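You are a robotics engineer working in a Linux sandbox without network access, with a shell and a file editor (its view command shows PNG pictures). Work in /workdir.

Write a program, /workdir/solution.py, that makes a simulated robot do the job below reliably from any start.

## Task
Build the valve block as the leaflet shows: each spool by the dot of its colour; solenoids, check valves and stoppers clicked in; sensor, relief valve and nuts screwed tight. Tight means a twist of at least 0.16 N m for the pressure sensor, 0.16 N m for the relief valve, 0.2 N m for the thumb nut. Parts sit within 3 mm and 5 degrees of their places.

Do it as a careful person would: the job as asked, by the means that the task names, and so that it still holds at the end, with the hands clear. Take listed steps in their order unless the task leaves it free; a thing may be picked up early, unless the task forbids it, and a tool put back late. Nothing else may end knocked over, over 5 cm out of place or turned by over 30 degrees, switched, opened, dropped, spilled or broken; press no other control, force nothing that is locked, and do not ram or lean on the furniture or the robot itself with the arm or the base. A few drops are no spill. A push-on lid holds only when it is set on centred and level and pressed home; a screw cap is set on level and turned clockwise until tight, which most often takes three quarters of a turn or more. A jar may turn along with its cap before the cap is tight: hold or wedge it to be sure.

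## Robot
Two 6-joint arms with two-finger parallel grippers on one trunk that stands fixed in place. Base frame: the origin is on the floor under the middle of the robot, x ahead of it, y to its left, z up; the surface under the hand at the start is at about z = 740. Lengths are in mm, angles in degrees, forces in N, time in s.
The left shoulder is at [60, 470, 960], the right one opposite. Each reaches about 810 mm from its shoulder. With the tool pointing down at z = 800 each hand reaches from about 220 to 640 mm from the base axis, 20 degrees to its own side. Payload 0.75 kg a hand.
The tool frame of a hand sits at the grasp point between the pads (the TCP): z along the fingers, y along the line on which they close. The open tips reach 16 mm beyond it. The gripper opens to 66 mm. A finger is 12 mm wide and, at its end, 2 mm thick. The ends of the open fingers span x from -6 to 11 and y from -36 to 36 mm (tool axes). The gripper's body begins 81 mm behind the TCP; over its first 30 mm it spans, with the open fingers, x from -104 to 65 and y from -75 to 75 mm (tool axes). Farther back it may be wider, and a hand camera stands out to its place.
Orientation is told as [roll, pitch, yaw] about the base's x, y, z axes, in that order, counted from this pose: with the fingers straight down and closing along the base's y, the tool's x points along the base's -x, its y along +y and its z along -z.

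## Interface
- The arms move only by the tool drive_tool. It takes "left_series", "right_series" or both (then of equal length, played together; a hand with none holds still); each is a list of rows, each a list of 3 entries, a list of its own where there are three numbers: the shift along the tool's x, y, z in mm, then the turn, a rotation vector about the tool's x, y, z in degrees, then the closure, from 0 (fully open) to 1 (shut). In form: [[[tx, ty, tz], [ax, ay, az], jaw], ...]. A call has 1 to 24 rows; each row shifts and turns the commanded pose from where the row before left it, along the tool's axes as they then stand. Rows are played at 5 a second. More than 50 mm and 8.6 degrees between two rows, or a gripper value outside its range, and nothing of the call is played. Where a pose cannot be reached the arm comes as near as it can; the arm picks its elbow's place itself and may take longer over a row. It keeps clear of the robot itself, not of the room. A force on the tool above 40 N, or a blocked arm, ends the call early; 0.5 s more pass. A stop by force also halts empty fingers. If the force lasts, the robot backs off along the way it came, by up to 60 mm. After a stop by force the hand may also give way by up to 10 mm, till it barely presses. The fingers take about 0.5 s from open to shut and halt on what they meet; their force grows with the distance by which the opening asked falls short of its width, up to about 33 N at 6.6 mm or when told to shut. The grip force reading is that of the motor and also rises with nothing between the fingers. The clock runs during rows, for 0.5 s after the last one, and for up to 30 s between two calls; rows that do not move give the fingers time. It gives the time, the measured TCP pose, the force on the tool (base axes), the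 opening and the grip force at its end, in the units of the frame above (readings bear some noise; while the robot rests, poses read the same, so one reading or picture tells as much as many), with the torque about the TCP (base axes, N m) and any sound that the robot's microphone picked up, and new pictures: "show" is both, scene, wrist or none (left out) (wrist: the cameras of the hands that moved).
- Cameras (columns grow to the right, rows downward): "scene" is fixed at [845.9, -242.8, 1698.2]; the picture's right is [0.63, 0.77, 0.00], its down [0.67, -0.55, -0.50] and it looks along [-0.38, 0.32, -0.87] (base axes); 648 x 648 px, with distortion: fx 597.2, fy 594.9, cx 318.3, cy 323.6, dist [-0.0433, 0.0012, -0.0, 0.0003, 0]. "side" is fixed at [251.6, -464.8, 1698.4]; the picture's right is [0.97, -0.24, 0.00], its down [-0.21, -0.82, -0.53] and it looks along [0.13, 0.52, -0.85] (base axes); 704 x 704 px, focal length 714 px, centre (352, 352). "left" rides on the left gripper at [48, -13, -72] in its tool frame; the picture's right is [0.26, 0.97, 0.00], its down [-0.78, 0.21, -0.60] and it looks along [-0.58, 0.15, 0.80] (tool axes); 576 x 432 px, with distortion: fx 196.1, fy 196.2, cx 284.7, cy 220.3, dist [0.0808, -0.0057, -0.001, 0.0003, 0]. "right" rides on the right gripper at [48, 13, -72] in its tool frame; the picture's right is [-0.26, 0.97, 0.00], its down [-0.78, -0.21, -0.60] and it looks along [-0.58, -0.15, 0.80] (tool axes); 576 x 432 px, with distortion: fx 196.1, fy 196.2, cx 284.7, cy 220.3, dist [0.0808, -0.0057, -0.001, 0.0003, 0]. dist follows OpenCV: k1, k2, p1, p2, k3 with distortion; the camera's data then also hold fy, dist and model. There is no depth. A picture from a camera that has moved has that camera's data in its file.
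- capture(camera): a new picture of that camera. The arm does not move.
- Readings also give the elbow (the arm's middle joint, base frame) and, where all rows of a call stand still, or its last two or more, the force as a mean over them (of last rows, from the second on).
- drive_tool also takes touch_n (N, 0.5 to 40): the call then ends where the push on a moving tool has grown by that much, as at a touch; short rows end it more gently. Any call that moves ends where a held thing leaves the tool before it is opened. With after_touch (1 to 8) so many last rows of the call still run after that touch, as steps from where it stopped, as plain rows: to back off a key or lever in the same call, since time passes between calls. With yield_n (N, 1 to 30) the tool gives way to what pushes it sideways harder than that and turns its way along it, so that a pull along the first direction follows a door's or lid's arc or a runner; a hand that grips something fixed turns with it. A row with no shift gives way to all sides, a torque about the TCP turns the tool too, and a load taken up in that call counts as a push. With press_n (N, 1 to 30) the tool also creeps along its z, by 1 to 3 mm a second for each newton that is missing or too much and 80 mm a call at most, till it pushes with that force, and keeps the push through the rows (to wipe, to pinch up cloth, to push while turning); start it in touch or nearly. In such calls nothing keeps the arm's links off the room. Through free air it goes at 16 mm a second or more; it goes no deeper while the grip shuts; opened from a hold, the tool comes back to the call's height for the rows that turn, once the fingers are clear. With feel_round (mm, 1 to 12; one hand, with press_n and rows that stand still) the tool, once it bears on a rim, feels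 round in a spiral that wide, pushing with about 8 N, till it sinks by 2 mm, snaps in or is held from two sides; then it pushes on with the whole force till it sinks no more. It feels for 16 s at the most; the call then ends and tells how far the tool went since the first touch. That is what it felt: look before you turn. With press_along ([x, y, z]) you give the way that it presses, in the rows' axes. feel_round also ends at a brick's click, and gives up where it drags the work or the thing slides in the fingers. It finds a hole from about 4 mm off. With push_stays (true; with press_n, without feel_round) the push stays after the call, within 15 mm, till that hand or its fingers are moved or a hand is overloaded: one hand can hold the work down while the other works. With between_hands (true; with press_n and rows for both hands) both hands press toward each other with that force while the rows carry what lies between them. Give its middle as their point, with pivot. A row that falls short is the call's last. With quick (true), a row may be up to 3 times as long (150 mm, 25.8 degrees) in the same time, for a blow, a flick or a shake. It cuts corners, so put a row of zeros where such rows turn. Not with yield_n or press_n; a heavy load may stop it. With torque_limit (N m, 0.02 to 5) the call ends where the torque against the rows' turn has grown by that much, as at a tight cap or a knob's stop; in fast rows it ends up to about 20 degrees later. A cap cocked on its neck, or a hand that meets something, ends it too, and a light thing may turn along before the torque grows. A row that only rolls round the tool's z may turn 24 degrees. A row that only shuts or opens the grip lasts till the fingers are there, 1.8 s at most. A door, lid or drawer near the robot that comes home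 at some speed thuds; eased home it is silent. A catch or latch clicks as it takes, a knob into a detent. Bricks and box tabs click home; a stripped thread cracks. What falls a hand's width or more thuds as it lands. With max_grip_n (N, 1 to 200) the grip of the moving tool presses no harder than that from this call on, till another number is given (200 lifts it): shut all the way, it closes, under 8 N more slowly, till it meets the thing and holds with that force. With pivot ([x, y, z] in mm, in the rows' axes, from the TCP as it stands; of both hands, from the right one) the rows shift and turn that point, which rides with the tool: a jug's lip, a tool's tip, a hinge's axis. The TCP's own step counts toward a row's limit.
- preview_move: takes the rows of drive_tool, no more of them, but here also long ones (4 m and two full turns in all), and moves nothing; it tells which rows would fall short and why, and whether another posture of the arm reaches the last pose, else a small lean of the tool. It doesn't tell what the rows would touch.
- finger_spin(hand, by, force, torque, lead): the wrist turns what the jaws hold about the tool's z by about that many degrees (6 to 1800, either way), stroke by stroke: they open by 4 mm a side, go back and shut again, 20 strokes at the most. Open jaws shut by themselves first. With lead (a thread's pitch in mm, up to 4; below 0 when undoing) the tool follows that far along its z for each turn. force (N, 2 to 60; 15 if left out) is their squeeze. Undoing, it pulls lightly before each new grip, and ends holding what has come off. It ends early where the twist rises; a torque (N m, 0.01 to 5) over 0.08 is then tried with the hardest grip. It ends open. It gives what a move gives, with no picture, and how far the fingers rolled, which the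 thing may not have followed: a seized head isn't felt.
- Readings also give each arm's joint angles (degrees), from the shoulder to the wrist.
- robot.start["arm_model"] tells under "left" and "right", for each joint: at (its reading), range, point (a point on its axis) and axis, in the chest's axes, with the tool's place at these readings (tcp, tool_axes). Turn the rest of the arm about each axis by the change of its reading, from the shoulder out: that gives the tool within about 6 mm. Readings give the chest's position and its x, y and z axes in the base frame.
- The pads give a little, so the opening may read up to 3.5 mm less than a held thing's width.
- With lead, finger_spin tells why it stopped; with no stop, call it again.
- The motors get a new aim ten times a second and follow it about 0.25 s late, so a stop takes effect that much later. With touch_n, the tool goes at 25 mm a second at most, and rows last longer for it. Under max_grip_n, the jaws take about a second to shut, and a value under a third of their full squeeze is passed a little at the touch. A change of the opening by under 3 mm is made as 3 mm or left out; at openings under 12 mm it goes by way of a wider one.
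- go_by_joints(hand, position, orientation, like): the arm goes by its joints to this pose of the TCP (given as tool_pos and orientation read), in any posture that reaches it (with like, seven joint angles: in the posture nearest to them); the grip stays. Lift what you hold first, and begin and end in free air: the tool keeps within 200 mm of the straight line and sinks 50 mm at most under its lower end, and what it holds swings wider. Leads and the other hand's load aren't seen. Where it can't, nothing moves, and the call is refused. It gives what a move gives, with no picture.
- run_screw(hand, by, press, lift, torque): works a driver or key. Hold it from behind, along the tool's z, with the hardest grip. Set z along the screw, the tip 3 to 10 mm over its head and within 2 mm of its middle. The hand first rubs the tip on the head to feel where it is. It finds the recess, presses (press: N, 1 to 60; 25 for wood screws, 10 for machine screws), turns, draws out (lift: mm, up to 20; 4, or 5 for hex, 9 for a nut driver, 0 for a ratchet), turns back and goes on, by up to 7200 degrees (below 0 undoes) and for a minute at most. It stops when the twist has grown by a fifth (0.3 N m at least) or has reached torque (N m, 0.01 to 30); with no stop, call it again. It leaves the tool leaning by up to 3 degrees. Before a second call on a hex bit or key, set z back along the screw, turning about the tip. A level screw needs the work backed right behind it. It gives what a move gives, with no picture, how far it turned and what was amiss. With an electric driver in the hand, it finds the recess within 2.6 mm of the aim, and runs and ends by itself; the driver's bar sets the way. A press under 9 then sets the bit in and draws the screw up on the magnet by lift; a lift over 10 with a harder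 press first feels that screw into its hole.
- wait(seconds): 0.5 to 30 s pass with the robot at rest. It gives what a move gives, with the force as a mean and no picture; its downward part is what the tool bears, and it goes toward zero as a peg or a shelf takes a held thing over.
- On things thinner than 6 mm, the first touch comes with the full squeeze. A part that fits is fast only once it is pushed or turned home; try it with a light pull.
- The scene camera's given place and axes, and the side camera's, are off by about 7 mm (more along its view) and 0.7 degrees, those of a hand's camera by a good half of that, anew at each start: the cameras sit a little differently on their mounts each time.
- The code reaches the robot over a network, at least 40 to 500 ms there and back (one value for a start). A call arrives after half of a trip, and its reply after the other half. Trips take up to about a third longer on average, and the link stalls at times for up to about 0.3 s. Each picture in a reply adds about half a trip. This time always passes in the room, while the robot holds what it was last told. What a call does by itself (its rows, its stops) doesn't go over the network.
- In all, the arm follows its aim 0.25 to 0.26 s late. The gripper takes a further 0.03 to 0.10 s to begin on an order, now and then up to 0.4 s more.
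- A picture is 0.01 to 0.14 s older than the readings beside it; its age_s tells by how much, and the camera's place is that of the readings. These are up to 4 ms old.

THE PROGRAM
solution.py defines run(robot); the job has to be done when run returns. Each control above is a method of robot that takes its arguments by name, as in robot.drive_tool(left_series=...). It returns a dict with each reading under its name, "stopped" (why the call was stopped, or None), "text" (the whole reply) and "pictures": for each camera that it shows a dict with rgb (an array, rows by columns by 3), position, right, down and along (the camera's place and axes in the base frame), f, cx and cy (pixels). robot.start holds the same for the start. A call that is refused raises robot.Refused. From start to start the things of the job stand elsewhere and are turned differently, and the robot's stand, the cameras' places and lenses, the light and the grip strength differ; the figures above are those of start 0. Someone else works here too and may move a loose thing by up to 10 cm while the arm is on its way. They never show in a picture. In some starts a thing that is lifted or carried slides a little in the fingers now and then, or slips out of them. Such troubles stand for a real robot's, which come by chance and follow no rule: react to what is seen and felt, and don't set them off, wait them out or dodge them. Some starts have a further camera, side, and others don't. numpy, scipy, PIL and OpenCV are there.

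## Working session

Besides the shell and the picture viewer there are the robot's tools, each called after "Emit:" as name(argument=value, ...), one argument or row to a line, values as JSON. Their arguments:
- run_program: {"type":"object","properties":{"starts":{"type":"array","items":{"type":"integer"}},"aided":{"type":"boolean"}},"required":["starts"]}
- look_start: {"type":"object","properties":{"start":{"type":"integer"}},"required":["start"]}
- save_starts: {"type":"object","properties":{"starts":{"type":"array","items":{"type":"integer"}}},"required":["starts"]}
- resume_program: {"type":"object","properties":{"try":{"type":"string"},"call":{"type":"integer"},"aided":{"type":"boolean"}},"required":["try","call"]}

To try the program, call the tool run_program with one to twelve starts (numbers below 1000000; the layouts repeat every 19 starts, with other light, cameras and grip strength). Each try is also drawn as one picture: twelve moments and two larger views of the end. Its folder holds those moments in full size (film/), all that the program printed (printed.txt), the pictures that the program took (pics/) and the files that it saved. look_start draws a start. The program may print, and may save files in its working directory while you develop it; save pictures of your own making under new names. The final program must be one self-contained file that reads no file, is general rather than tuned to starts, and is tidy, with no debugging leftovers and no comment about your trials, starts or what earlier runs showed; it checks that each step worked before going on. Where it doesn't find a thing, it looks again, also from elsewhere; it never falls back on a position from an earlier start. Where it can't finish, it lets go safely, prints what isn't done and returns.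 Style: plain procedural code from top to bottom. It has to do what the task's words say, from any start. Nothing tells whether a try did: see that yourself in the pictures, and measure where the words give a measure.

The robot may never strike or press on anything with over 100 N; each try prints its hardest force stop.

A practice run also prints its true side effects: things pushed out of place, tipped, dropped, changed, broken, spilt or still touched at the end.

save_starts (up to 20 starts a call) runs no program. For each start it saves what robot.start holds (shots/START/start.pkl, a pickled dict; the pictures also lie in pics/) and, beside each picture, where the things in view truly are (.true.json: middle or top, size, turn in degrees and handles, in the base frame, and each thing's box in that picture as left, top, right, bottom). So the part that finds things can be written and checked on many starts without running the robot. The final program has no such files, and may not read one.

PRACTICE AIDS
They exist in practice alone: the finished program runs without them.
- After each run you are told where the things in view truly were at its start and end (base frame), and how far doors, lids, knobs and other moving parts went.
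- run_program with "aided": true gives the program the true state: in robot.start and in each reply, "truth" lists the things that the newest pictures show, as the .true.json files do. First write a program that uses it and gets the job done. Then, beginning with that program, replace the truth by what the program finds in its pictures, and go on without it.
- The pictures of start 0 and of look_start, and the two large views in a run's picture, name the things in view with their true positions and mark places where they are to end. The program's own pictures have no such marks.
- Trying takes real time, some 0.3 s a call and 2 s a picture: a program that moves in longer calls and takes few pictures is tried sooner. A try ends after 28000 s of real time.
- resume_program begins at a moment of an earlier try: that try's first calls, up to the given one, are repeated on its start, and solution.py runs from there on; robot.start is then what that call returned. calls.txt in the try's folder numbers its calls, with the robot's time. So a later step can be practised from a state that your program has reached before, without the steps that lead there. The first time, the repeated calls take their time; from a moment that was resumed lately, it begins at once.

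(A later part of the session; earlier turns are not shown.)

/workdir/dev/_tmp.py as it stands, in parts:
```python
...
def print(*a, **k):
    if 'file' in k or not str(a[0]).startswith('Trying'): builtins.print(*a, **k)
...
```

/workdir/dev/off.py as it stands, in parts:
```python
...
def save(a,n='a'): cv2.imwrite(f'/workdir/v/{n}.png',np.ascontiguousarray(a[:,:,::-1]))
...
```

```bash
cd /workdir && echo ==203; sed -n '585,660p' runs/034_start203/log.txt | cut -c1-190; echo ==222; sed -n '605,680p' runs/034_start222/log.txt | cut -c1-190
```

```text
==203
[359|908]     . r 7 26.3,94.9,99.1 m 2.0,-4.1,5.2 F 0,-2,7 T-0.02 w24.8     e 1.7,2.5,-10.2 t1 y-90
[360|910]     . r 7 28.5,100.0,98.2 m 4.3,1.0,4.3 F 2,-0,9 T-0.03 w24.8     e 1.4,1.2,-10.3 t6 y-90
[361|912]     . r 7 23.8,98.0,92.1 m -0.4,-1.0,-1.8 F 2,-2,12 T-0.02 w24.8     e 1.3,0.4,-10.2 t8 y-90
[362|914]     . r 4 26.5,99.6,91.3 m 2.3,0.6,8.4 F -2,-2,13 T0.05 w24.8     e -0.6,-0.3,-9.4 t17 y-89
[363|915]     . r 3 27.5,100.4,90.1 m 3.2,1.4,7.2 F 0,-2,19 T-0.01 w24.8     e -0.6,-0.2,-8.2 t21 y-88
[364|918]     . r 7 28.2,96.4,96.7 m 3.0,0.6,2.8 F 2,-2,14 T-0.01 w24.8     e 0.8,0.9,-8.8 t10 y-90
[365|920]     . r 7 24.6,92.9,96.8 m -0.7,-2.8,2.8 F -0,-3,16 T0.05 w24.8     e 1.4,1.4,-7.8 t4 y-90
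[366|922]     . r 7 23.5,97.1,90.2 m -1.8,1.3,-3.8 F 1,-2,11 T0.01 w24.8     e 0.6,1.3,-8.2 t6 y-89
[367|923]     . r 3 24.3,97.7,89.5 m -1.0,1.9,6.6 F -2,-3,19 T0.01 w24.8     e 0.7,0.6,-7.5 t7 y-89
[368|925]     . r 3 24.7,97.8,89.4 m -0.6,2.0,6.5 F -1,-2,22 T-0.01 w24.8     e 0.4,0.5,-7.5 t8 y-89
[369|927]     . r 7 21.7,95.5,91.7 m -0.1,-2.3,-2.2 F 1,-4,13 T0.01 w24.8     e 2.5,1.9,-9.8 t0 y-90
[370|929]     . r 7 22.4,101.4,97.1 m 0.6,3.6,3.2 F 2,-1,12 T-0.02 w24.8     e 1.6,1.0,-9.2 t8 y-90
[371|931]     . r 7 23.0,96.6,91.3 m 1.2,-1.1,-2.6 F 1,-2,11 T-0.04 w24.8     e 1.1,1.8,-8.4 t6 y-90
[372|933]     . r 3 24.0,97.9,89.7 m 2.2,0.1,6.8 F -1,-4,17 T-0.01 w24.8     e 0.9,1.4,-7.8 t9 y-90
[373|934]     . r 3 24.7,98.5,89.3 m 2.9,0.7,6.4 F 2,-2,22 T0.03 w24.8     e 0.2,0.7,-7.4 t11 y-90
[374|936]     . r 7 24.0,97.2,89.5 m -2.3,-1.5,-4.4 F -2,-5,10 T0.00 w24.8     e 1.3,1.3,-7.6 t6 y-90
[375|939]     . r 7 26.2,100.1,92.6 m -0.1,1.3,-1.3 F 2,-2,10 T0.01 w24.8     e -0.1,0.3,-6.7 t14 y-89
[376|941]     . r 7 25.4,99.9,93.3 m -0.8,1.2,-0.6 F 2,-1,4 T-0.03 w24.8     e 0.7,0.4,-7.4 t14 y-88
[377|942]     . r 4 26.6,99.8,88.4 m 0.3,1.1,5.5 F -1,-4,14 T0.01 w24.8     e -0.5,0.5,-6.5 t18 y-88
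[378|944]     . r 3 26.6,100.0,88.4 m 0.3,1.2,5.5 F -2,-4,18 T0.00 w24.8     e -0.5,0.3,-6.5 t18 y-88
[379|946]     . r 7 22.6,95.6,88.5 m -0.7,1.0,-5.4 F 3,-2,4 T0.00 w24.8     e 1.5,1.8,-6.6 t0 y-90
[380|948]     . r 7 21.7,94.7,91.6 m -1.7,0.1,-2.4 F 2,-1,7 T-0.03 w24.6     e 2.5,2.8,-9.7 t0 y-90
[381|950]     . r 7 20.9,93.8,94.6 m -2.5,-0.8,0.7 F -2,-4,11 T-0.07 w24.6     e 3.4,3.7,-12.7 t0 y-90
[382|952]     . r 4 21.8,94.8,93.0 m -1.5,0.1,10.1 F -6,-7,16 T-0.02 w24.8     e 2.3,2.6,-11.1 t0 y-90
[383|954]     . r 4 22.2,94.6,92.4 m -1.2,0.0,9.4 F -5,-5,20 T0.03 w24.6     e 1.9,2.6,-10.4 t0 y-90
[384|956]     . r 7 22.7,100.0,99.7 m 0.1,-0.0,5.8 F -0,-1,3 T-0.04 w0.0 stopped in row 5 (right hand): the held thing left the tool; the commanded pose is now the    e 1.3,-2.7,-17.8 t0 y-8
[385|957]     . r 0 23.0,99.4,99.7 m 0.4,-0.7,5.7 F 0,1,0 T0.02 w0.0     e 1.0,-2.0,-17.8 t0 y-89
[386|959]     . r 7 20.7,101.3,99.5 m -2.0,1.2,5.6 F -1,-2,12 T-0.02 w0.0     e 3.4,-3.9,-17.6 t0 y-90
[387|961]     . r 7 23.6,99.1,99.5 m 1.0,-1.0,5.5 F -1,-4,13 T0.05 w0.0     e 0.3,-1.8,-17.5 t0 y-90
[387|961]    = lead_in False 
[388|962]   . r 1 23.7,99.1,99.3 m 0.1,0.0,-0.2 F 1,1,3 T0.01 w0.0     e 0.3,-1.8,-17.4 t0 y-90
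[389|964]   . r 6 23.2,98.0,113.3 m -0.5,-1.1,-1.6 F 0,-1,-1 T0.00 w0.0     e 0.8,-0.7,-31.4 t0 y-90
[389|964]   TROUBLE the nut did not go in
[390|966]  . r 6 24.5,96.6,157.5 m 1.3,-1.4,-0.8 F 1,0,-2 T-0.03 w0.0     
[390|966]  search nut
[391|968]   . r 4 27.1,59.8,105.6 m 1.5,-2.3,-3.5 F 1,1,1 T0.00 w66.0    PIC 
[392|971]   . r 8 -60.1,121.6,108.2 m -1.3,-0.4,-0.9 F -3,-4,-1 T-0.04 w66.0    PIC 
[393|973]   . r 5 17.5,74.5,107.8 m 2.9,-3.7,-1.0 F -2,-1,0 T-0.01 w66.0    PIC 
[394|976]   . r 10 -27.8,106.4,110.5 m 1.6,0.5,1.4 F 2,4,-0 T-0.07 w66.0    PIC 
[395|979]   . r 10 54.9,7.3,109.4 m 1.2,-1.9,0.3 F -2,-2,-0 T0.03 w66.0    PIC 
[396|982]   . r 5 -9.7,119.5,110.7 m -2.3,6.1,1.6 F 1,1,1 T0.00 w66.0    PIC 
[397|984]   . r 9 167.9,38.0,109.3 m 2.4,-2.5,0.1 F 6,5,-0 T0.02 w66.0    PIC 
[398|988]   . r 12 131.4,-368.1,111.9 m -0.1,-4.6,2.8 F -5,2,-0 T0.04 w66.0    PIC 
[399|990]   . r 8 137.9,-377.0,108.7 m 0.3,-0.7,-0.4 F 6,-3,-1 T0.06 w66.0    PIC 
[400|992]   . r 5 198.4,-258.9,103.7 m 1.8,6.3,-5.4 F 3,-0,1 T0.05 w66.0    PIC 
[401|997]   . r 18 -88.3,7.3,108.3 m 3.4,-0.4,-0.8 F 2,3,0 T0.01 w66.0    PIC 
[402|999]   . r 6 -60.9,-143.5,109.2 m 1.8,-3.1,0.1 F 2,1,0 T-0.06 w66.0    PIC 
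[403|1002]   . r 9 -29.6,-422.3,109.5 m -0.8,-1.8,0.4 F -3,1,0 T0.04 w66.0    PIC 
[404|1008]   . r 24 -56.8,-52.6,110.1 m 0.7,0.3,1.0 F 0,0,1 T-0.07 w66.0    PIC 
[405|1011]   . r 12 -170.3,-419.6,107.1 m 4.9,0.2,-2.0 F 2,0,-1 T-0.05 w66.0    PIC 
[406|1014]   . r 11 -145.5,-359.0,223.5 m -1.7,0.7,-0.6 F 1,0,-0 T0.02 w66.0     
[407|1018]   . l 16 -68.1,432.3,107.2 m -0.9,-2.9,-1.9 F -2,1,-0 T0.05 w66.0    PIC 
[408|1021]   . l 7 -114.0,454.1,108.7 m -0.2,-2.7,-0.4 F 2,-2,-1 T0.00 w66.0    PIC 
[409|1023]   . l 8 131.0,494.3,108.1 m -2.5,3.2,-1.0 F -3,2,-0 T0.06 w66.0    PIC 
[410|1028]   . l 18 183.0,438.9,106.5 m -0.2,1.8,-2.6 F -6,1,-1 T-0.05 w66.0    PIC 
[411|1031]   . l 10 18.0,305.9,106.4 m 0.5,-2.9,-2.7 F -3,2,-1 T-0.05 w66.0    PIC 
[411|1031]   measure <relief valve 456,-382,770 t0 y-56 sh0.57 sn1.00> 3 nt
[411|1031]   measure <stopper 272,-443,751 t0 y0 sh0.57 sn0.96> 3 e 0.0,0.6,-0.8 t0 y-170
[411|1031]   measure <stopper 351,-454,750 t0 y0 sh0.53 sn1.06> 4 e -0.1,1.8,-0.4 t0 y126
[411|1031]   measure <check valve 284,-347,748 t90 y88 sh0.55 sn0.85> 4 e 0.1,-0.0,-1.2 t90 y-92
[411|1031]   measure <strainer 563,-172,763 t0 y0 sh0.51 sn0.66> 4 e 1.8,0.1,-1.3 t0 y45
[411|1031]   measure <check valve 266,-507,748 t90 y162 sh0.54 sn0.79> 3 e -0.9,1.2,-1.1 t90 y-23
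[411|1031]   measure <sensor 571,-86,752 t90 y-134 sh0.69 sn0.66> 4 nt
[411|1031]    loose <relief valve 456,-382,770 t0 y-56 sh0.57>
[411|1031]    loose <stopper 272,-443,751 t0 y0 sh0.57>
[411|1031]    loose <stopper 351,-454,750 t0 y0 sh0.53>
[411|1031]    loose <check valve 284,-347,748 t90 y88 sh0.55>
[411|1031]    loose <strainer 563,-172,763 t0 y0 sh0.51>
[411|1031]    loose <check valve 266,-507,748 t90 y162 sh0.54>
[411|1031]    loose <sensor 571,-86,752 t90 y-134 sh0.69>
[411|1031]  search nut
[412|1037]   . l 3 54.8,330.9,106.1 m 5.6,4.1,-3.0 F -4,2,0 T0.03 w66.0    PIC 
[413|1040]   . l 9 -127.2,413.6,107.7 m 0.6,-4.9,-1.4 F 3,-0,-0 T0.04 w66.0    PIC 
[414|1042]   . l 8 89.0,457.1,108.4 m -0.4,2.4,-0.7 F -4,2,-1 T0.02 w66.0    PIC 
[415|1045]   . l 9 122.1,476.7,108.7 m -0.2,-1.9,-0.4 F 4,-1,-0 T0.04 w66.0    PIC 
[416|1048]   . l 9 -147.1,523.2,111.0 m 2.6,-4.1,1.9 F 2,0,-0 T-0.05 w66.0    PIC 
==222
[364|902] do_step [<sensor 416,-110,815 t0 y0>]
[364|902]  best_move [<sensor 571,-87,753 t90 y-132 sh0.67>] [<sensor 416,-110,815 t0 y0>]
[364|902]   = best_move <right sensor 571,-87,753 b75 cost 0/21 -> table 313,-17,752> 
[364|902]  look_before <right sensor 571,-87,753 b75 cost 0/21 -> table 313,-17,752>
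[365|904]   . r 0 -26.5,91.4,69.2 m 0.3,0.2,0.2 F 0,0,-0 T0.02 w16.6     e 0.0,0.0,0.0 t0 y45
[366|907]   . r 10 119.9,106.9,36.0 m -1.5,-1.2,0.8 F -4,-4,-0 T0.03 w65.9    PIC 
[367|910]   . r 11 125.5,97.5,8.1 m -1.3,-0.9,-2.1 F -3,-1,1 T0.01 w65.9    PIC 
[367|910]   review [2] <sensor 571,-87,753 t90 y-132 sh0.67>
[367|910]    measure <sensor 572,-86,753 t90 y-133 sh0.71 sn0.89> 2 nt
[367|910]   = look_before True 
[367|910]  take_up <right sensor 572,-86,753 b75 cost 0/21 -> table 313,-17,752>
[368|912]   . r 6 122.6,101.4,-19.6 m -1.4,-1.2,-2.3 F -1,-2,1 T-0.02 w40.7     
[369|914]   . r 7 126.1,102.8,-14.3 m 2.1,0.2,2.9 F 0,-0,1 T-0.05 w40.7     
[370|916]   . r 5 123.6,106.0,-30.8 m 1.8,1.4,3.3 F 2,0,1 T0.01 w40.7     
[371|917]   . r 1 122.4,105.4,-34.5 m 0.6,0.9,2.2 F -5,-4,2 T-0.05 w40.7     
[372|918]   . r 3 122.2,105.2,-35.4 m 0.4,0.7,1.3 F -5,-3,2 T0.00 w24.4     
[373|920]   . r 6 128.3,101.0,9.1 m 0.4,1.1,0.1 F 2,2,-2 T-0.04 w24.4     nt
[373|920]  put_down right <sensor 313,-17,752 t90 y180> 0.0,1.0,-0.0
[374|922]   . r 10 -1.1,183.0,77.4 m 139.9,-0.0,67.9 F -2,-3,-1 T-0.01 w0.0 stopped in row 5 (right hand): the held thing left the tool; the commanded pose is now the   PIC nt
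[375|923]   . r 0 -1.3,182.8,77.6 m 139.7,-0.2,68.1 F -1,-2,-0 T-0.04 w0.0     nt
[376|925]   . r 6 -0.7,180.0,105.5 m -0.5,-0.0,-1.9 F -1,0,-1 T0.00 w0.0     nt
[376|925]   TROUBLE the arm was stopped on its way: stopped in row 5 (right hand): the held thing left the tool; the commanded pose is now the measured one
[377|927]  . r 6 -1.3,176.6,149.3 m -2.2,0.7,-1.1 F -0,-1,-2 T-0.04 w0.0     
[377|927]  search sensor
[378|932]   . r 21 -10.1,157.6,109.4 m -0.0,-0.5,0.6 F 0,-2,1 T-0.06 w65.9    PIC 
[379|937]   . r 21 -141.3,-360.7,224.2 m 2.2,-0.8,0.4 F 2,-1,1 T0.05 w65.9     
[380|942]   . l 24 -73.5,165.5,109.5 m -5.6,-0.8,0.6 F -2,5,0 T0.06 w65.9    PIC 
[381|945]   . l 12 -40.4,241.4,109.9 m 0.6,-0.0,1.1 F -1,2,-1 T0.00 w65.9    PIC 
[382|948]   . l 8 108.1,443.2,109.2 m -0.5,3.1,0.4 F 3,-1,-0 T0.01 w65.9    PIC 
[383|950]   . l 4 156.7,506.8,107.3 m 2.5,4.9,-1.5 F -2,1,-1 T0.02 w65.9    PIC 
[384|952]   . l 7 8.1,366.7,109.4 m -2.3,-1.9,0.6 F 2,-2,-0 T-0.02 w65.9    PIC 
[385|954]   . l 7 -14.1,453.5,109.5 m -1.3,-0.4,0.6 F 2,-2,-0 T-0.05 w65.9    PIC 
[386|957]   . l 9 117.6,257.6,109.0 m -4.4,1.4,0.2 F -4,4,-0 T-0.03 w65.9    PIC 
[387|960]   . l 12 -69.3,248.2,109.5 m -2.6,1.1,0.7 F 2,-3,-0 T-0.02 w65.9    PIC 
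[388|962]   . l 8 -204.0,385.3,108.6 m 0.7,-0.6,-0.2 F 1,-2,0 T0.00 w65.9    PIC 
[389|965]   . l 10 -144.7,759.5,223.2 m -1.1,-0.6,-0.7 F 0,0,-2 T0.03 w65.9     
[390|967]   . r 6 -121.0,-444.5,108.1 m -1.5,-0.3,-0.7 F -2,2,-0 T-0.04 w65.9    PIC 
[391|970]   . r 12 106.5,-337.0,109.0 m 0.6,2.0,0.2 F -4,-1,-1 T0.01 w65.9    PIC 
[392|972]   . r 6 153.2,-172.5,110.3 m -1.3,3.5,1.4 F -5,-2,-0 T0.06 w65.9    PIC 
[393|974]   . r 9 166.2,-466.7,109.4 m -2.0,-3.7,0.5 F -5,2,-0 T-0.04 w65.9    PIC 
[394|977]   . r 11 99.4,-82.0,110.0 m 1.0,5.4,1.1 F 4,2,-0 T-0.06 w65.9    PIC 
[395|980]   . r 13 -127.3,-443.2,109.9 m 2.8,0.7,1.0 F 1,-1,0 T0.03 w65.9    PIC 
[396|983]   . r 10 3.4,-173.3,109.3 m 2.1,-1.8,0.5 F -3,-1,-1 T0.01 w65.9    PIC 
[397|986]   . r 9 -62.6,60.5,108.8 m -1.4,0.8,-0.1 F -3,-3,-1 T0.02 w65.9    PIC 
[398|988]   . r 6 -153.5,-82.6,109.0 m 2.0,0.6,0.2 F 3,1,-0 T0.05 w65.9    PIC 
[398|988]   measure <relief valve 455,-381,772 t0 y-79 sh0.64 sn1.01> 4 nt
[398|988]   measure <stopper 352,-453,751 t0 y0 sh0.58 sn1.02> 4 e -0.6,1.0,-0.4 t0 y126
[398|988]   measure <stopper 272,-443,751 t0 y0 sh0.59 sn0.99> 3 e -0.3,1.1,-0.5 t0 y-170
[398|988]   measure <check valve 266,-507,748 t90 y157 sh0.59 sn0.89> 2 e -1.1,1.1,-0.8 t90 y-23
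[398|988]   measure <check valve 284,-347,748 t90 y88 sh0.55 sn0.85> 4 e -0.3,0.1,-0.9 t90 y-92
[398|988]    loose <relief valve 455,-381,772 t0 y-79 sh0.64>
[398|988]    loose <stopper 352,-453,751 t0 y0 sh0.58>
[398|988]    loose <stopper 272,-443,751 t0 y0 sh0.59>
[398|988]    loose <check valve 266,-507,748 t90 y157 sh0.59>
[398|988]    loose <check valve 284,-347,748 t90 y88 sh0.55>
[398|988]  search sensor
[399|993]   . r 10 0.4,-391.0,109.9 m 2.3,-3.9,1.1 F -2,1,0 T-0.03 w65.9    PIC 
[400|995]   . r 7 -163.0,-467.9,108.5 m 0.5,-1.7,-0.3 F 2,-2,0 T-0.02 w65.9    PIC 
[401|998]   . r 12 -156.4,-378.4,110.2 m 0.6,-0.9,1.3 F 2,-1,0 T-0.05 w65.9    PIC 
[402|1001]   . r 9 -151.3,-93.4,110.0 m 0.6,-0.1,1.1 F -0,-2,-0 T0.05 w65.9    PIC 
[403|1003]   . r 7 52.9,5.6,108.2 m 1.7,-1.7,-0.6 F -4,-2,-0 T-0.02 w65.9    PIC 
[404|1006]   . r 13 162.4,-462.0,106.5 m -1.7,-7.2,-2.3 F -5,1,-1 T-0.03 w65.9    PIC 
[405|1010]   . r 16 -75.4,84.2,109.8 m -1.1,0.7,1.0 F 3,2,-0 T0.04 w65.9    PIC 
[406|1013]   . r 9 118.5,-71.8,108.9 m 3.6,-3.9,0.1 F -6,-2,-1 T0.02 w65.9    PIC 
[407|1015]   . r 10 122.1,121.2,109.6 m -0.9,2.4,0.8 F -4,-4,0 T-0.04 w65.9    PIC 
[408|1020]   . r 20 90.7,-294.5,108.9 m 0.2,-1.1,0.1 F 3,0,-0 T0.04 w65.9    PIC 
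[409|1022]   . r 7 99.2,-494.9,108.9 m -2.0,-4.1,0.0 F -4,3,1 T-0.06 w65.9    PIC 
[410|1026]   . r 17 -142.6,-360.6,225.3 m 0.9,-0.8,1.5 F 2,-1,1 T-0.02 w65.9     
[411|1031]   . l 18 -56.6,456.4,111.2 m -0.4,0.1,2.3 F -2,2,-0 T0.03 w65.9    PIC 
[412|1033]   . l 8 85.8,461.3,109.6 m -1.0,2.3,0.7 F -3,1,-0 T-0.04 w65.9    PIC 
[413|1035]   . l 5 32.7,355.3,110.0 m -3.1,-2.2,1.2 F -3,4,-0 T-0.02 w65.9    PIC 
[414|1037]   . l 8 138.8,321.9,110.0 m 1.7,1.1,1.2 F -2,1,0 T-0.04 w65.9    PIC 
[415|1040]   . l 10 -171.2,393.8,109.5 m -0.4,1.6,0.6 F 1,-3,-1 T0.01 w65.9    PIC 
[416|1043]   . l 12 -169.7,296.6,111.2 m -1.7,0.7,2.4 F -0,2,0 T-0.03 w65.9    PIC 
[416|1043]   measure <relief valve 455,-382,772 t0 y-61 sh0.62 sn1.03> 4 nt
[416|1043]   measure <stopper 351,-454,751 t0 y0 sh0.48 sn1.04> 4 e 0.0,2.3,-0.4 t0 y126
```

```bash
cd /workdir && echo ==203; sed -n '540,586p' runs/034_start203/log.txt | cut -c1-190; ls runs/034_start222; cat runs/034_start222/printed.txt | tail -5
```

```text
==203
[325|827]   . r 13 21.6,-96.9,74.3 m 0.2,-0.7,-1.3 F 1,-1,2 T0.04 w24.6     e 0.0,0.0,-0.8 t0 y-156
[326|830]   . r 14 22.1,-96.7,73.9 m 0.6,-0.5,-1.7 F 1,0,-1 T0.00 w33.6     e 0.0,0.0,-0.8 t0 y-157
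[327|834]   . r 13 21.7,-96.5,72.8 m 0.3,-0.3,-1.8 F 1,1,2 T0.02 w24.6     e 0.0,0.0,-0.8 t0 y-66
[328|838]   . r 14 21.2,-96.9,73.0 m -0.2,-0.8,-1.7 F 1,0,-1 T-0.01 w33.6     e 0.0,0.0,-0.8 t0 y-66
[329|844]   . r 24 22.5,-96.7,72.6 m 1.1,-0.6,-1.1 F 3,1,0 T0.03 w24.8     e 0.0,0.0,0.1 t0 y129
[330|847]   . r 14 21.6,-97.0,72.1 m 0.2,-0.9,-1.6 F 1,-1,2 T0.02 w24.8     e 0.0,0.0,-0.9 t0 y24
[331|851]   . r 14 21.1,-97.1,72.3 m -0.3,-1.0,-1.4 F 0,0,-1 T-0.01 w33.8     e 0.0,0.0,-0.9 t0 y24
[332|854]   . r 24 21.7,-96.2,72.3 m 0.3,-0.1,-1.4 F -0,0,2 T-0.22 w24.6 stopped in row 8 (right hand): the torque grew by the amount asked; the commanded pose is     e 0.0,0.0,-0.5 t0 y-14
[333|855]   . r 0 21.8,-96.4,72.3 m 0.4,-0.2,-1.4 F 0,1,0 T0.03 w24.6     e 0.0,0.0,-0.5 t0 y-14
[334|856]   . r 3 21.4,-96.4,73.6 m -0.1,-0.4,0.2 F 2,1,-2 T-0.07 w33.6     e 0.0,0.0,-0.5 t0 y-14
[335|858]   . r 24 22.5,-97.1,73.5 m 1.1,-1.2,0.2 F -1,-1,0 T-0.24 w24.8 stopped in row 5 (right hand): the torque grew by the amount asked; the commanded pose is     e 0.0,0.0,-0.5 t0 y-15
[336|860]   . r 0 22.5,-97.1,73.6 m 1.1,-1.2,0.2 F -1,0,0 T0.00 w24.6     e 0.0,0.0,-0.5 t0 y-15
[337|861]   . r 2 22.7,-97.6,73.6 m 0.2,-0.5,0.0 F 0,0,-1 T0.03 w33.6     e 0.0,0.0,-0.5 t0 y-15
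[338|863]   . r 7 22.4,-98.1,116.9 m -0.3,-0.5,-1.8 F 0,-0,-2 T0.01 w33.6    PIC e 0.0,0.0,-0.5 t0 y-15
[338|863]   TURNED nut 2205.0 True
[338|863]  best_move [<nut 605,-322,753 t0 y0 sh0.60>] [<nut 466,-104,856 t0 y0>]
[338|863]   = best_move <right nut 605,-322,753 b-7 cost 0/0 -> seat 466,-104,856> 
[338|863]  look_before <right nut 605,-322,753 b-7 cost 0/0 -> seat 466,-104,856>
[339|864]   . r 0 22.9,-98.4,117.0 m 0.2,-0.7,-1.7 F 0,-1,0 T0.01 w33.6     e 0.0,0.0,-0.5 t0 y-15
[340|868]   . r 14 167.4,-167.1,23.8 m 0.3,-2.3,0.6 F -5,1,2 T-0.03 w65.6    PIC 
[341|872]   . r 14 163.3,-120.1,17.2 m -0.2,1.1,0.8 F 4,1,-1 T0.05 w65.6    PIC 
[341|872]   review [2] <nut 605,-322,753 t0 y0 sh0.60>
[341|872]    measure <nut 606,-323,753 t0 y0 sh0.63 sn1.05> 2 e -0.7,0.5,-0.7 t0 y-130
[341|872]   = look_before True 
[341|872]  take_up <right nut 606,-323,753 b-7 cost 0/0 -> seat 466,-104,856>
[342|875]   . r 6 165.3,-121.6,-11.4 m 0.9,0.2,0.6 F 1,0,1 T0.01 w44.8     
[343|877]   . r 5 163.9,-121.6,-28.8 m -0.5,0.2,0.2 F -1,0,1 T-0.02 w44.8     
[344|878]   . r 3 164.3,-121.7,-29.4 m -0.1,0.1,-0.5 F 0,0,5 T0.04 w25.2     
[345|880]   . r 6 163.3,-123.1,14.7 m -1.1,-1.1,-0.8 F -0,1,-2 T-0.01 w25.2     e -1.0,-0.2,-0.8 t0 y-130
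[345|880]  put_in right <nut 466,-104,856 t0 y0> -0.7,0.7,0.0
[346|883]   . r 9 21.6,98.4,115.5 m -2.5,1.1,0.6 F -4,-2,-1 T-0.01 w24.8    PIC e -0.5,-0.1,-5.6 t0 y-91
[346|883]   lead_in right nut 467.8,-102.9,822.8
[346|883]    find_hole right nut 467.8,-102.9,822.8
[347|885]     . r 6 23.7,95.9,94.7 m -0.4,-1.5,0.8 F 1,0,-1 T-0.02 w24.8     e -0.6,0.5,-4.8 t0 y-91
[348|887]     . r 7 24.6,99.0,93.0 m 0.6,1.6,-0.9 F 0,-0,0 T-0.01 w24.8     e -0.6,0.4,-5.1 t1 y-91
[349|890]     . r 7 24.7,97.9,93.1 m 0.7,0.5,-0.9 F 1,0,0 T-0.05 w24.8     e -0.6,-0.5,-5.1 t0 y-91
[350|891]     . r 4 24.4,97.1,86.4 m 0.3,-0.3,3.5 F -1,-1,10 T0.02 w24.8     e -0.4,0.3,-4.5 t0 y-91
[351|893]     . r 3 24.3,97.4,86.6 m 0.2,0.0,3.7 F -3,-4,13 T-0.03 w24.8     e -0.2,-0.1,-4.7 t0 y-91
[352|895]     . r 7 24.4,98.0,94.5 m 0.3,0.6,0.6 F 1,-0,8 T0.00 w24.8     e 0.6,1.4,-6.6 t1 y-90
[353|896]     . r 4 25.0,98.2,88.3 m 0.9,0.9,5.4 F -0,-1,12 T0.02 w24.8     e -0.1,0.1,-6.4 t7 y-90
[354|898]     . r 3 24.8,98.0,88.3 m 0.7,0.6,5.3 F -3,-3,14 T0.00 w24.8     e 0.2,0.3,-6.3 t7 y-90
[355|900]     . r 7 24.1,97.5,94.1 m 0.9,0.9,0.2 F -2,-2,2 T-0.05 w24.8     e -0.1,-0.2,-6.2 t7 y-90
[356|902]     . r 7 23.5,96.8,95.3 m 0.3,0.2,1.4 F 1,1,2 T-0.05 w24.8     e -0.4,0.6,-6.4 t7 y-90
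[357|904]     . r 5 24.7,97.5,88.9 m 1.5,0.9,5.9 F 1,2,8 T0.02 w24.8     e 0.2,0.8,-5.9 t6 y-90
[358|906]     . r 3 24.5,97.6,88.2 m 1.2,1.0,5.3 F 1,0,14 T-0.04 w24.8     e -0.5,0.7,-6.2 t6 y-90
[359|908]     . r 7 26.3,94.9,99.1 m 2.0,-4.1,5.2 F 0,-2,7 T-0.02 w24.8     e 1.7,2.5,-10.2 t1 y-90
[360|910]     . r 7 28.5,100.0,98.2 m 4.3,1.0,4.3 F 2,-0,9 T-0.03 w24.8     e 1.4,1.2,-10.3 t6 y-90
cal.pkl
calls.txt
film
film.png
log.pkl
log.txt
my
pics
printed.txt
solution.py
The nut is tight after 2190 degrees.
The nut is tight after 2190 degrees.
Not done: sensor, relief valve, check valve, check valve, stopper, stopper
```

View /workdir/runs/034_start222/film.png

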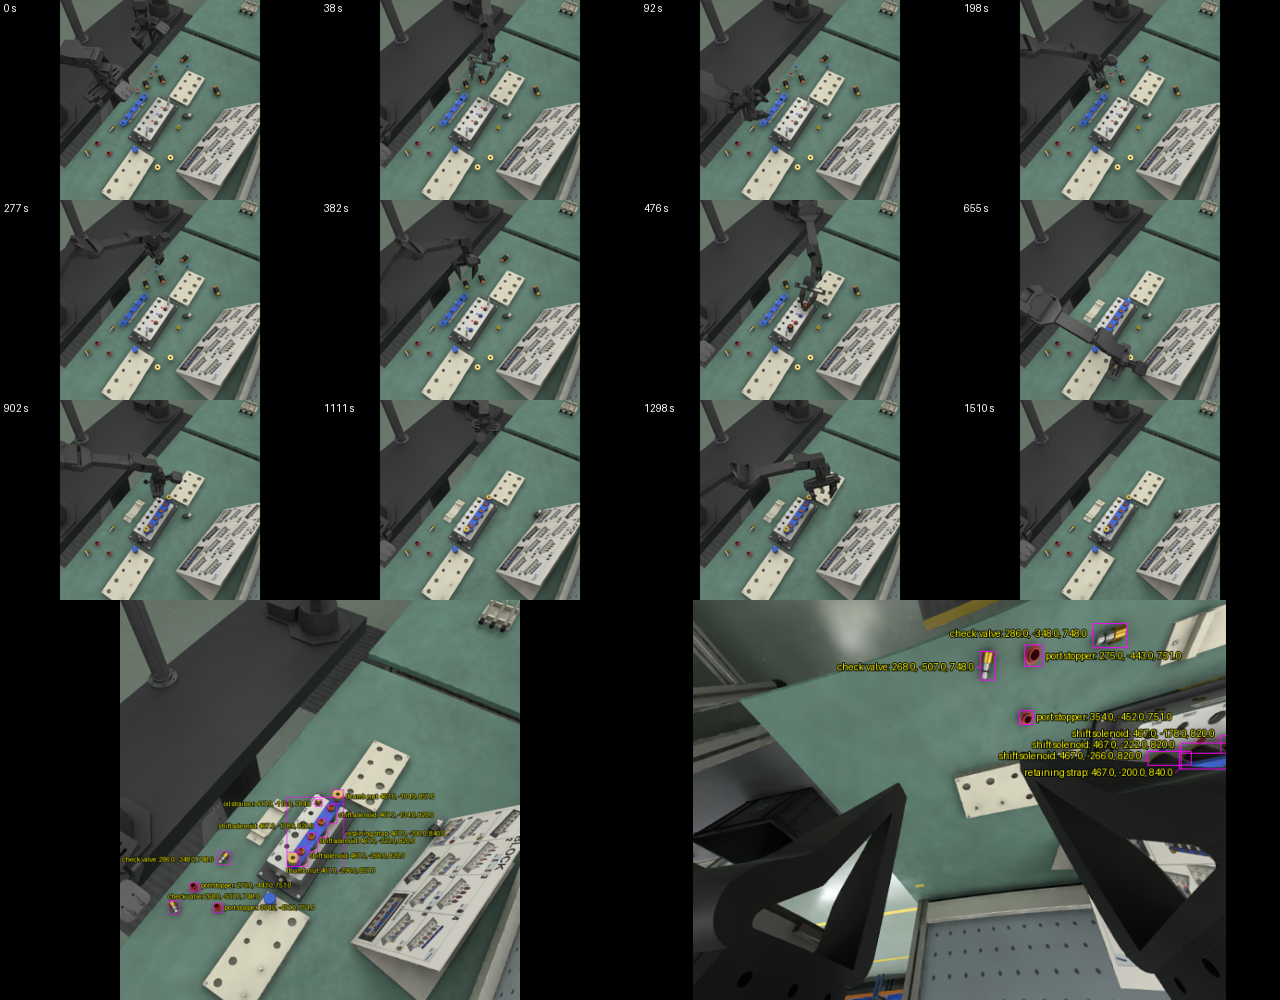

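```bash
cd /workdir && ls runs/034_start222/film; ls runs/034_start222/my | head -100 | tr '\n' ' '; sed -n '372,380p' runs/034_start222/calls.txt | cut -c1-250; grep -n -i 'heard\|thud' runs/034_start222/log.txt | tail -5
```

```text
00_0s.png
01_38s.png
02_92s.png
03_198s.png
04_277s.png
05_382s.png
06_476s.png
07_655s.png
08_902s.png
09_1111s.png
10_1298s.png
11_1510s.png
0000_left.png 0000_right.png 0000_scene.png 0000_side.png 0005_scene.png 0006_side.png 0007_left.png 0008_left.png 0009_left.png 0011_left.png 0012_left.png 0013_left.png 0014_left.png 0016_right.png 0017_right.png 0018_right.png 0020_right.png 0021_right.png 0022_right.png 0023_right.png 0024_right.png 0025_right.png 0026_right.png 0027_right.png 0029_left.png 0030_left.png 0031_left.png 0032_left.png 0035_right.png 0036_right.png 0041_right.png 0051_right.png 0053_right.png 0054_right.png 0060_right.png 0072_right.png 0074_right.png 0075_right.png 0080_right.png 0090_right.png 0093_left.png 0094_left.png 0099_left.png 0107_right.png 0108_right.png 0113_right.png 0125_right.png 0127_right.png 0128_right.png 0131_right.png 0138_right.png 0147_right.png 0150_left.png 0151_left.png 0156_left.png 0171_left.png 0174_right.png 0175_right.png 0184_right.png 0195_right.png 0199_left.png 0201_left.png 0207_left.png 0215_right.png 0216_right.png 0222_right.png 0231_right.png 0233_right.png 0234_right.png 0239_right.png 0251_right.png 0253_right.png 0254_right.png 0260_right.png 0269_right.png 0296_right.png 0298_right.png 0299_right.png 0306_right.png 0315_right.png 0343_right.png 0345_right.png 0346_right.png 0351_right.png 0364_right.png 0366_right.png 0367_right.png 0374_right.png 0378_right.png 0380_left.png 0381_left.png 0382_left.png 0383_left.png 0384_left.png 0385_left.png 0386_left.png 0387_left.png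 0388_left.png 0390_right.png 0391_right.png 372 918.3 s drive_tool
373 920.3 s drive_tool
374 922.5 s drive_tool
375 923.4 s go_by_joints
376 925.2 s drive_tool
377 927.0 s drive_tool
378 931.9 s drive_tool
379 936.9 s drive_tool
380 942.3 s drive_tool
```

```bash
cd /workdir && python3 - <<'EOF'
from PIL import Image
d='runs/034_start222/'
a=Image.open(d+'film/11_1510s.png'); print(a.size)
ims=[Image.open(d+'my/%s.png'%n) for n in ('0374_right','0378_right','0380_left','0387_left')]
W=Image.new('RGB',(1152,864))
for i,im in enumerate(ims): W.paste(im,((i%2)*576,(i//2)*432))
W.save('/tmp/v.png')
EOF
```

```text
(640, 400)
```

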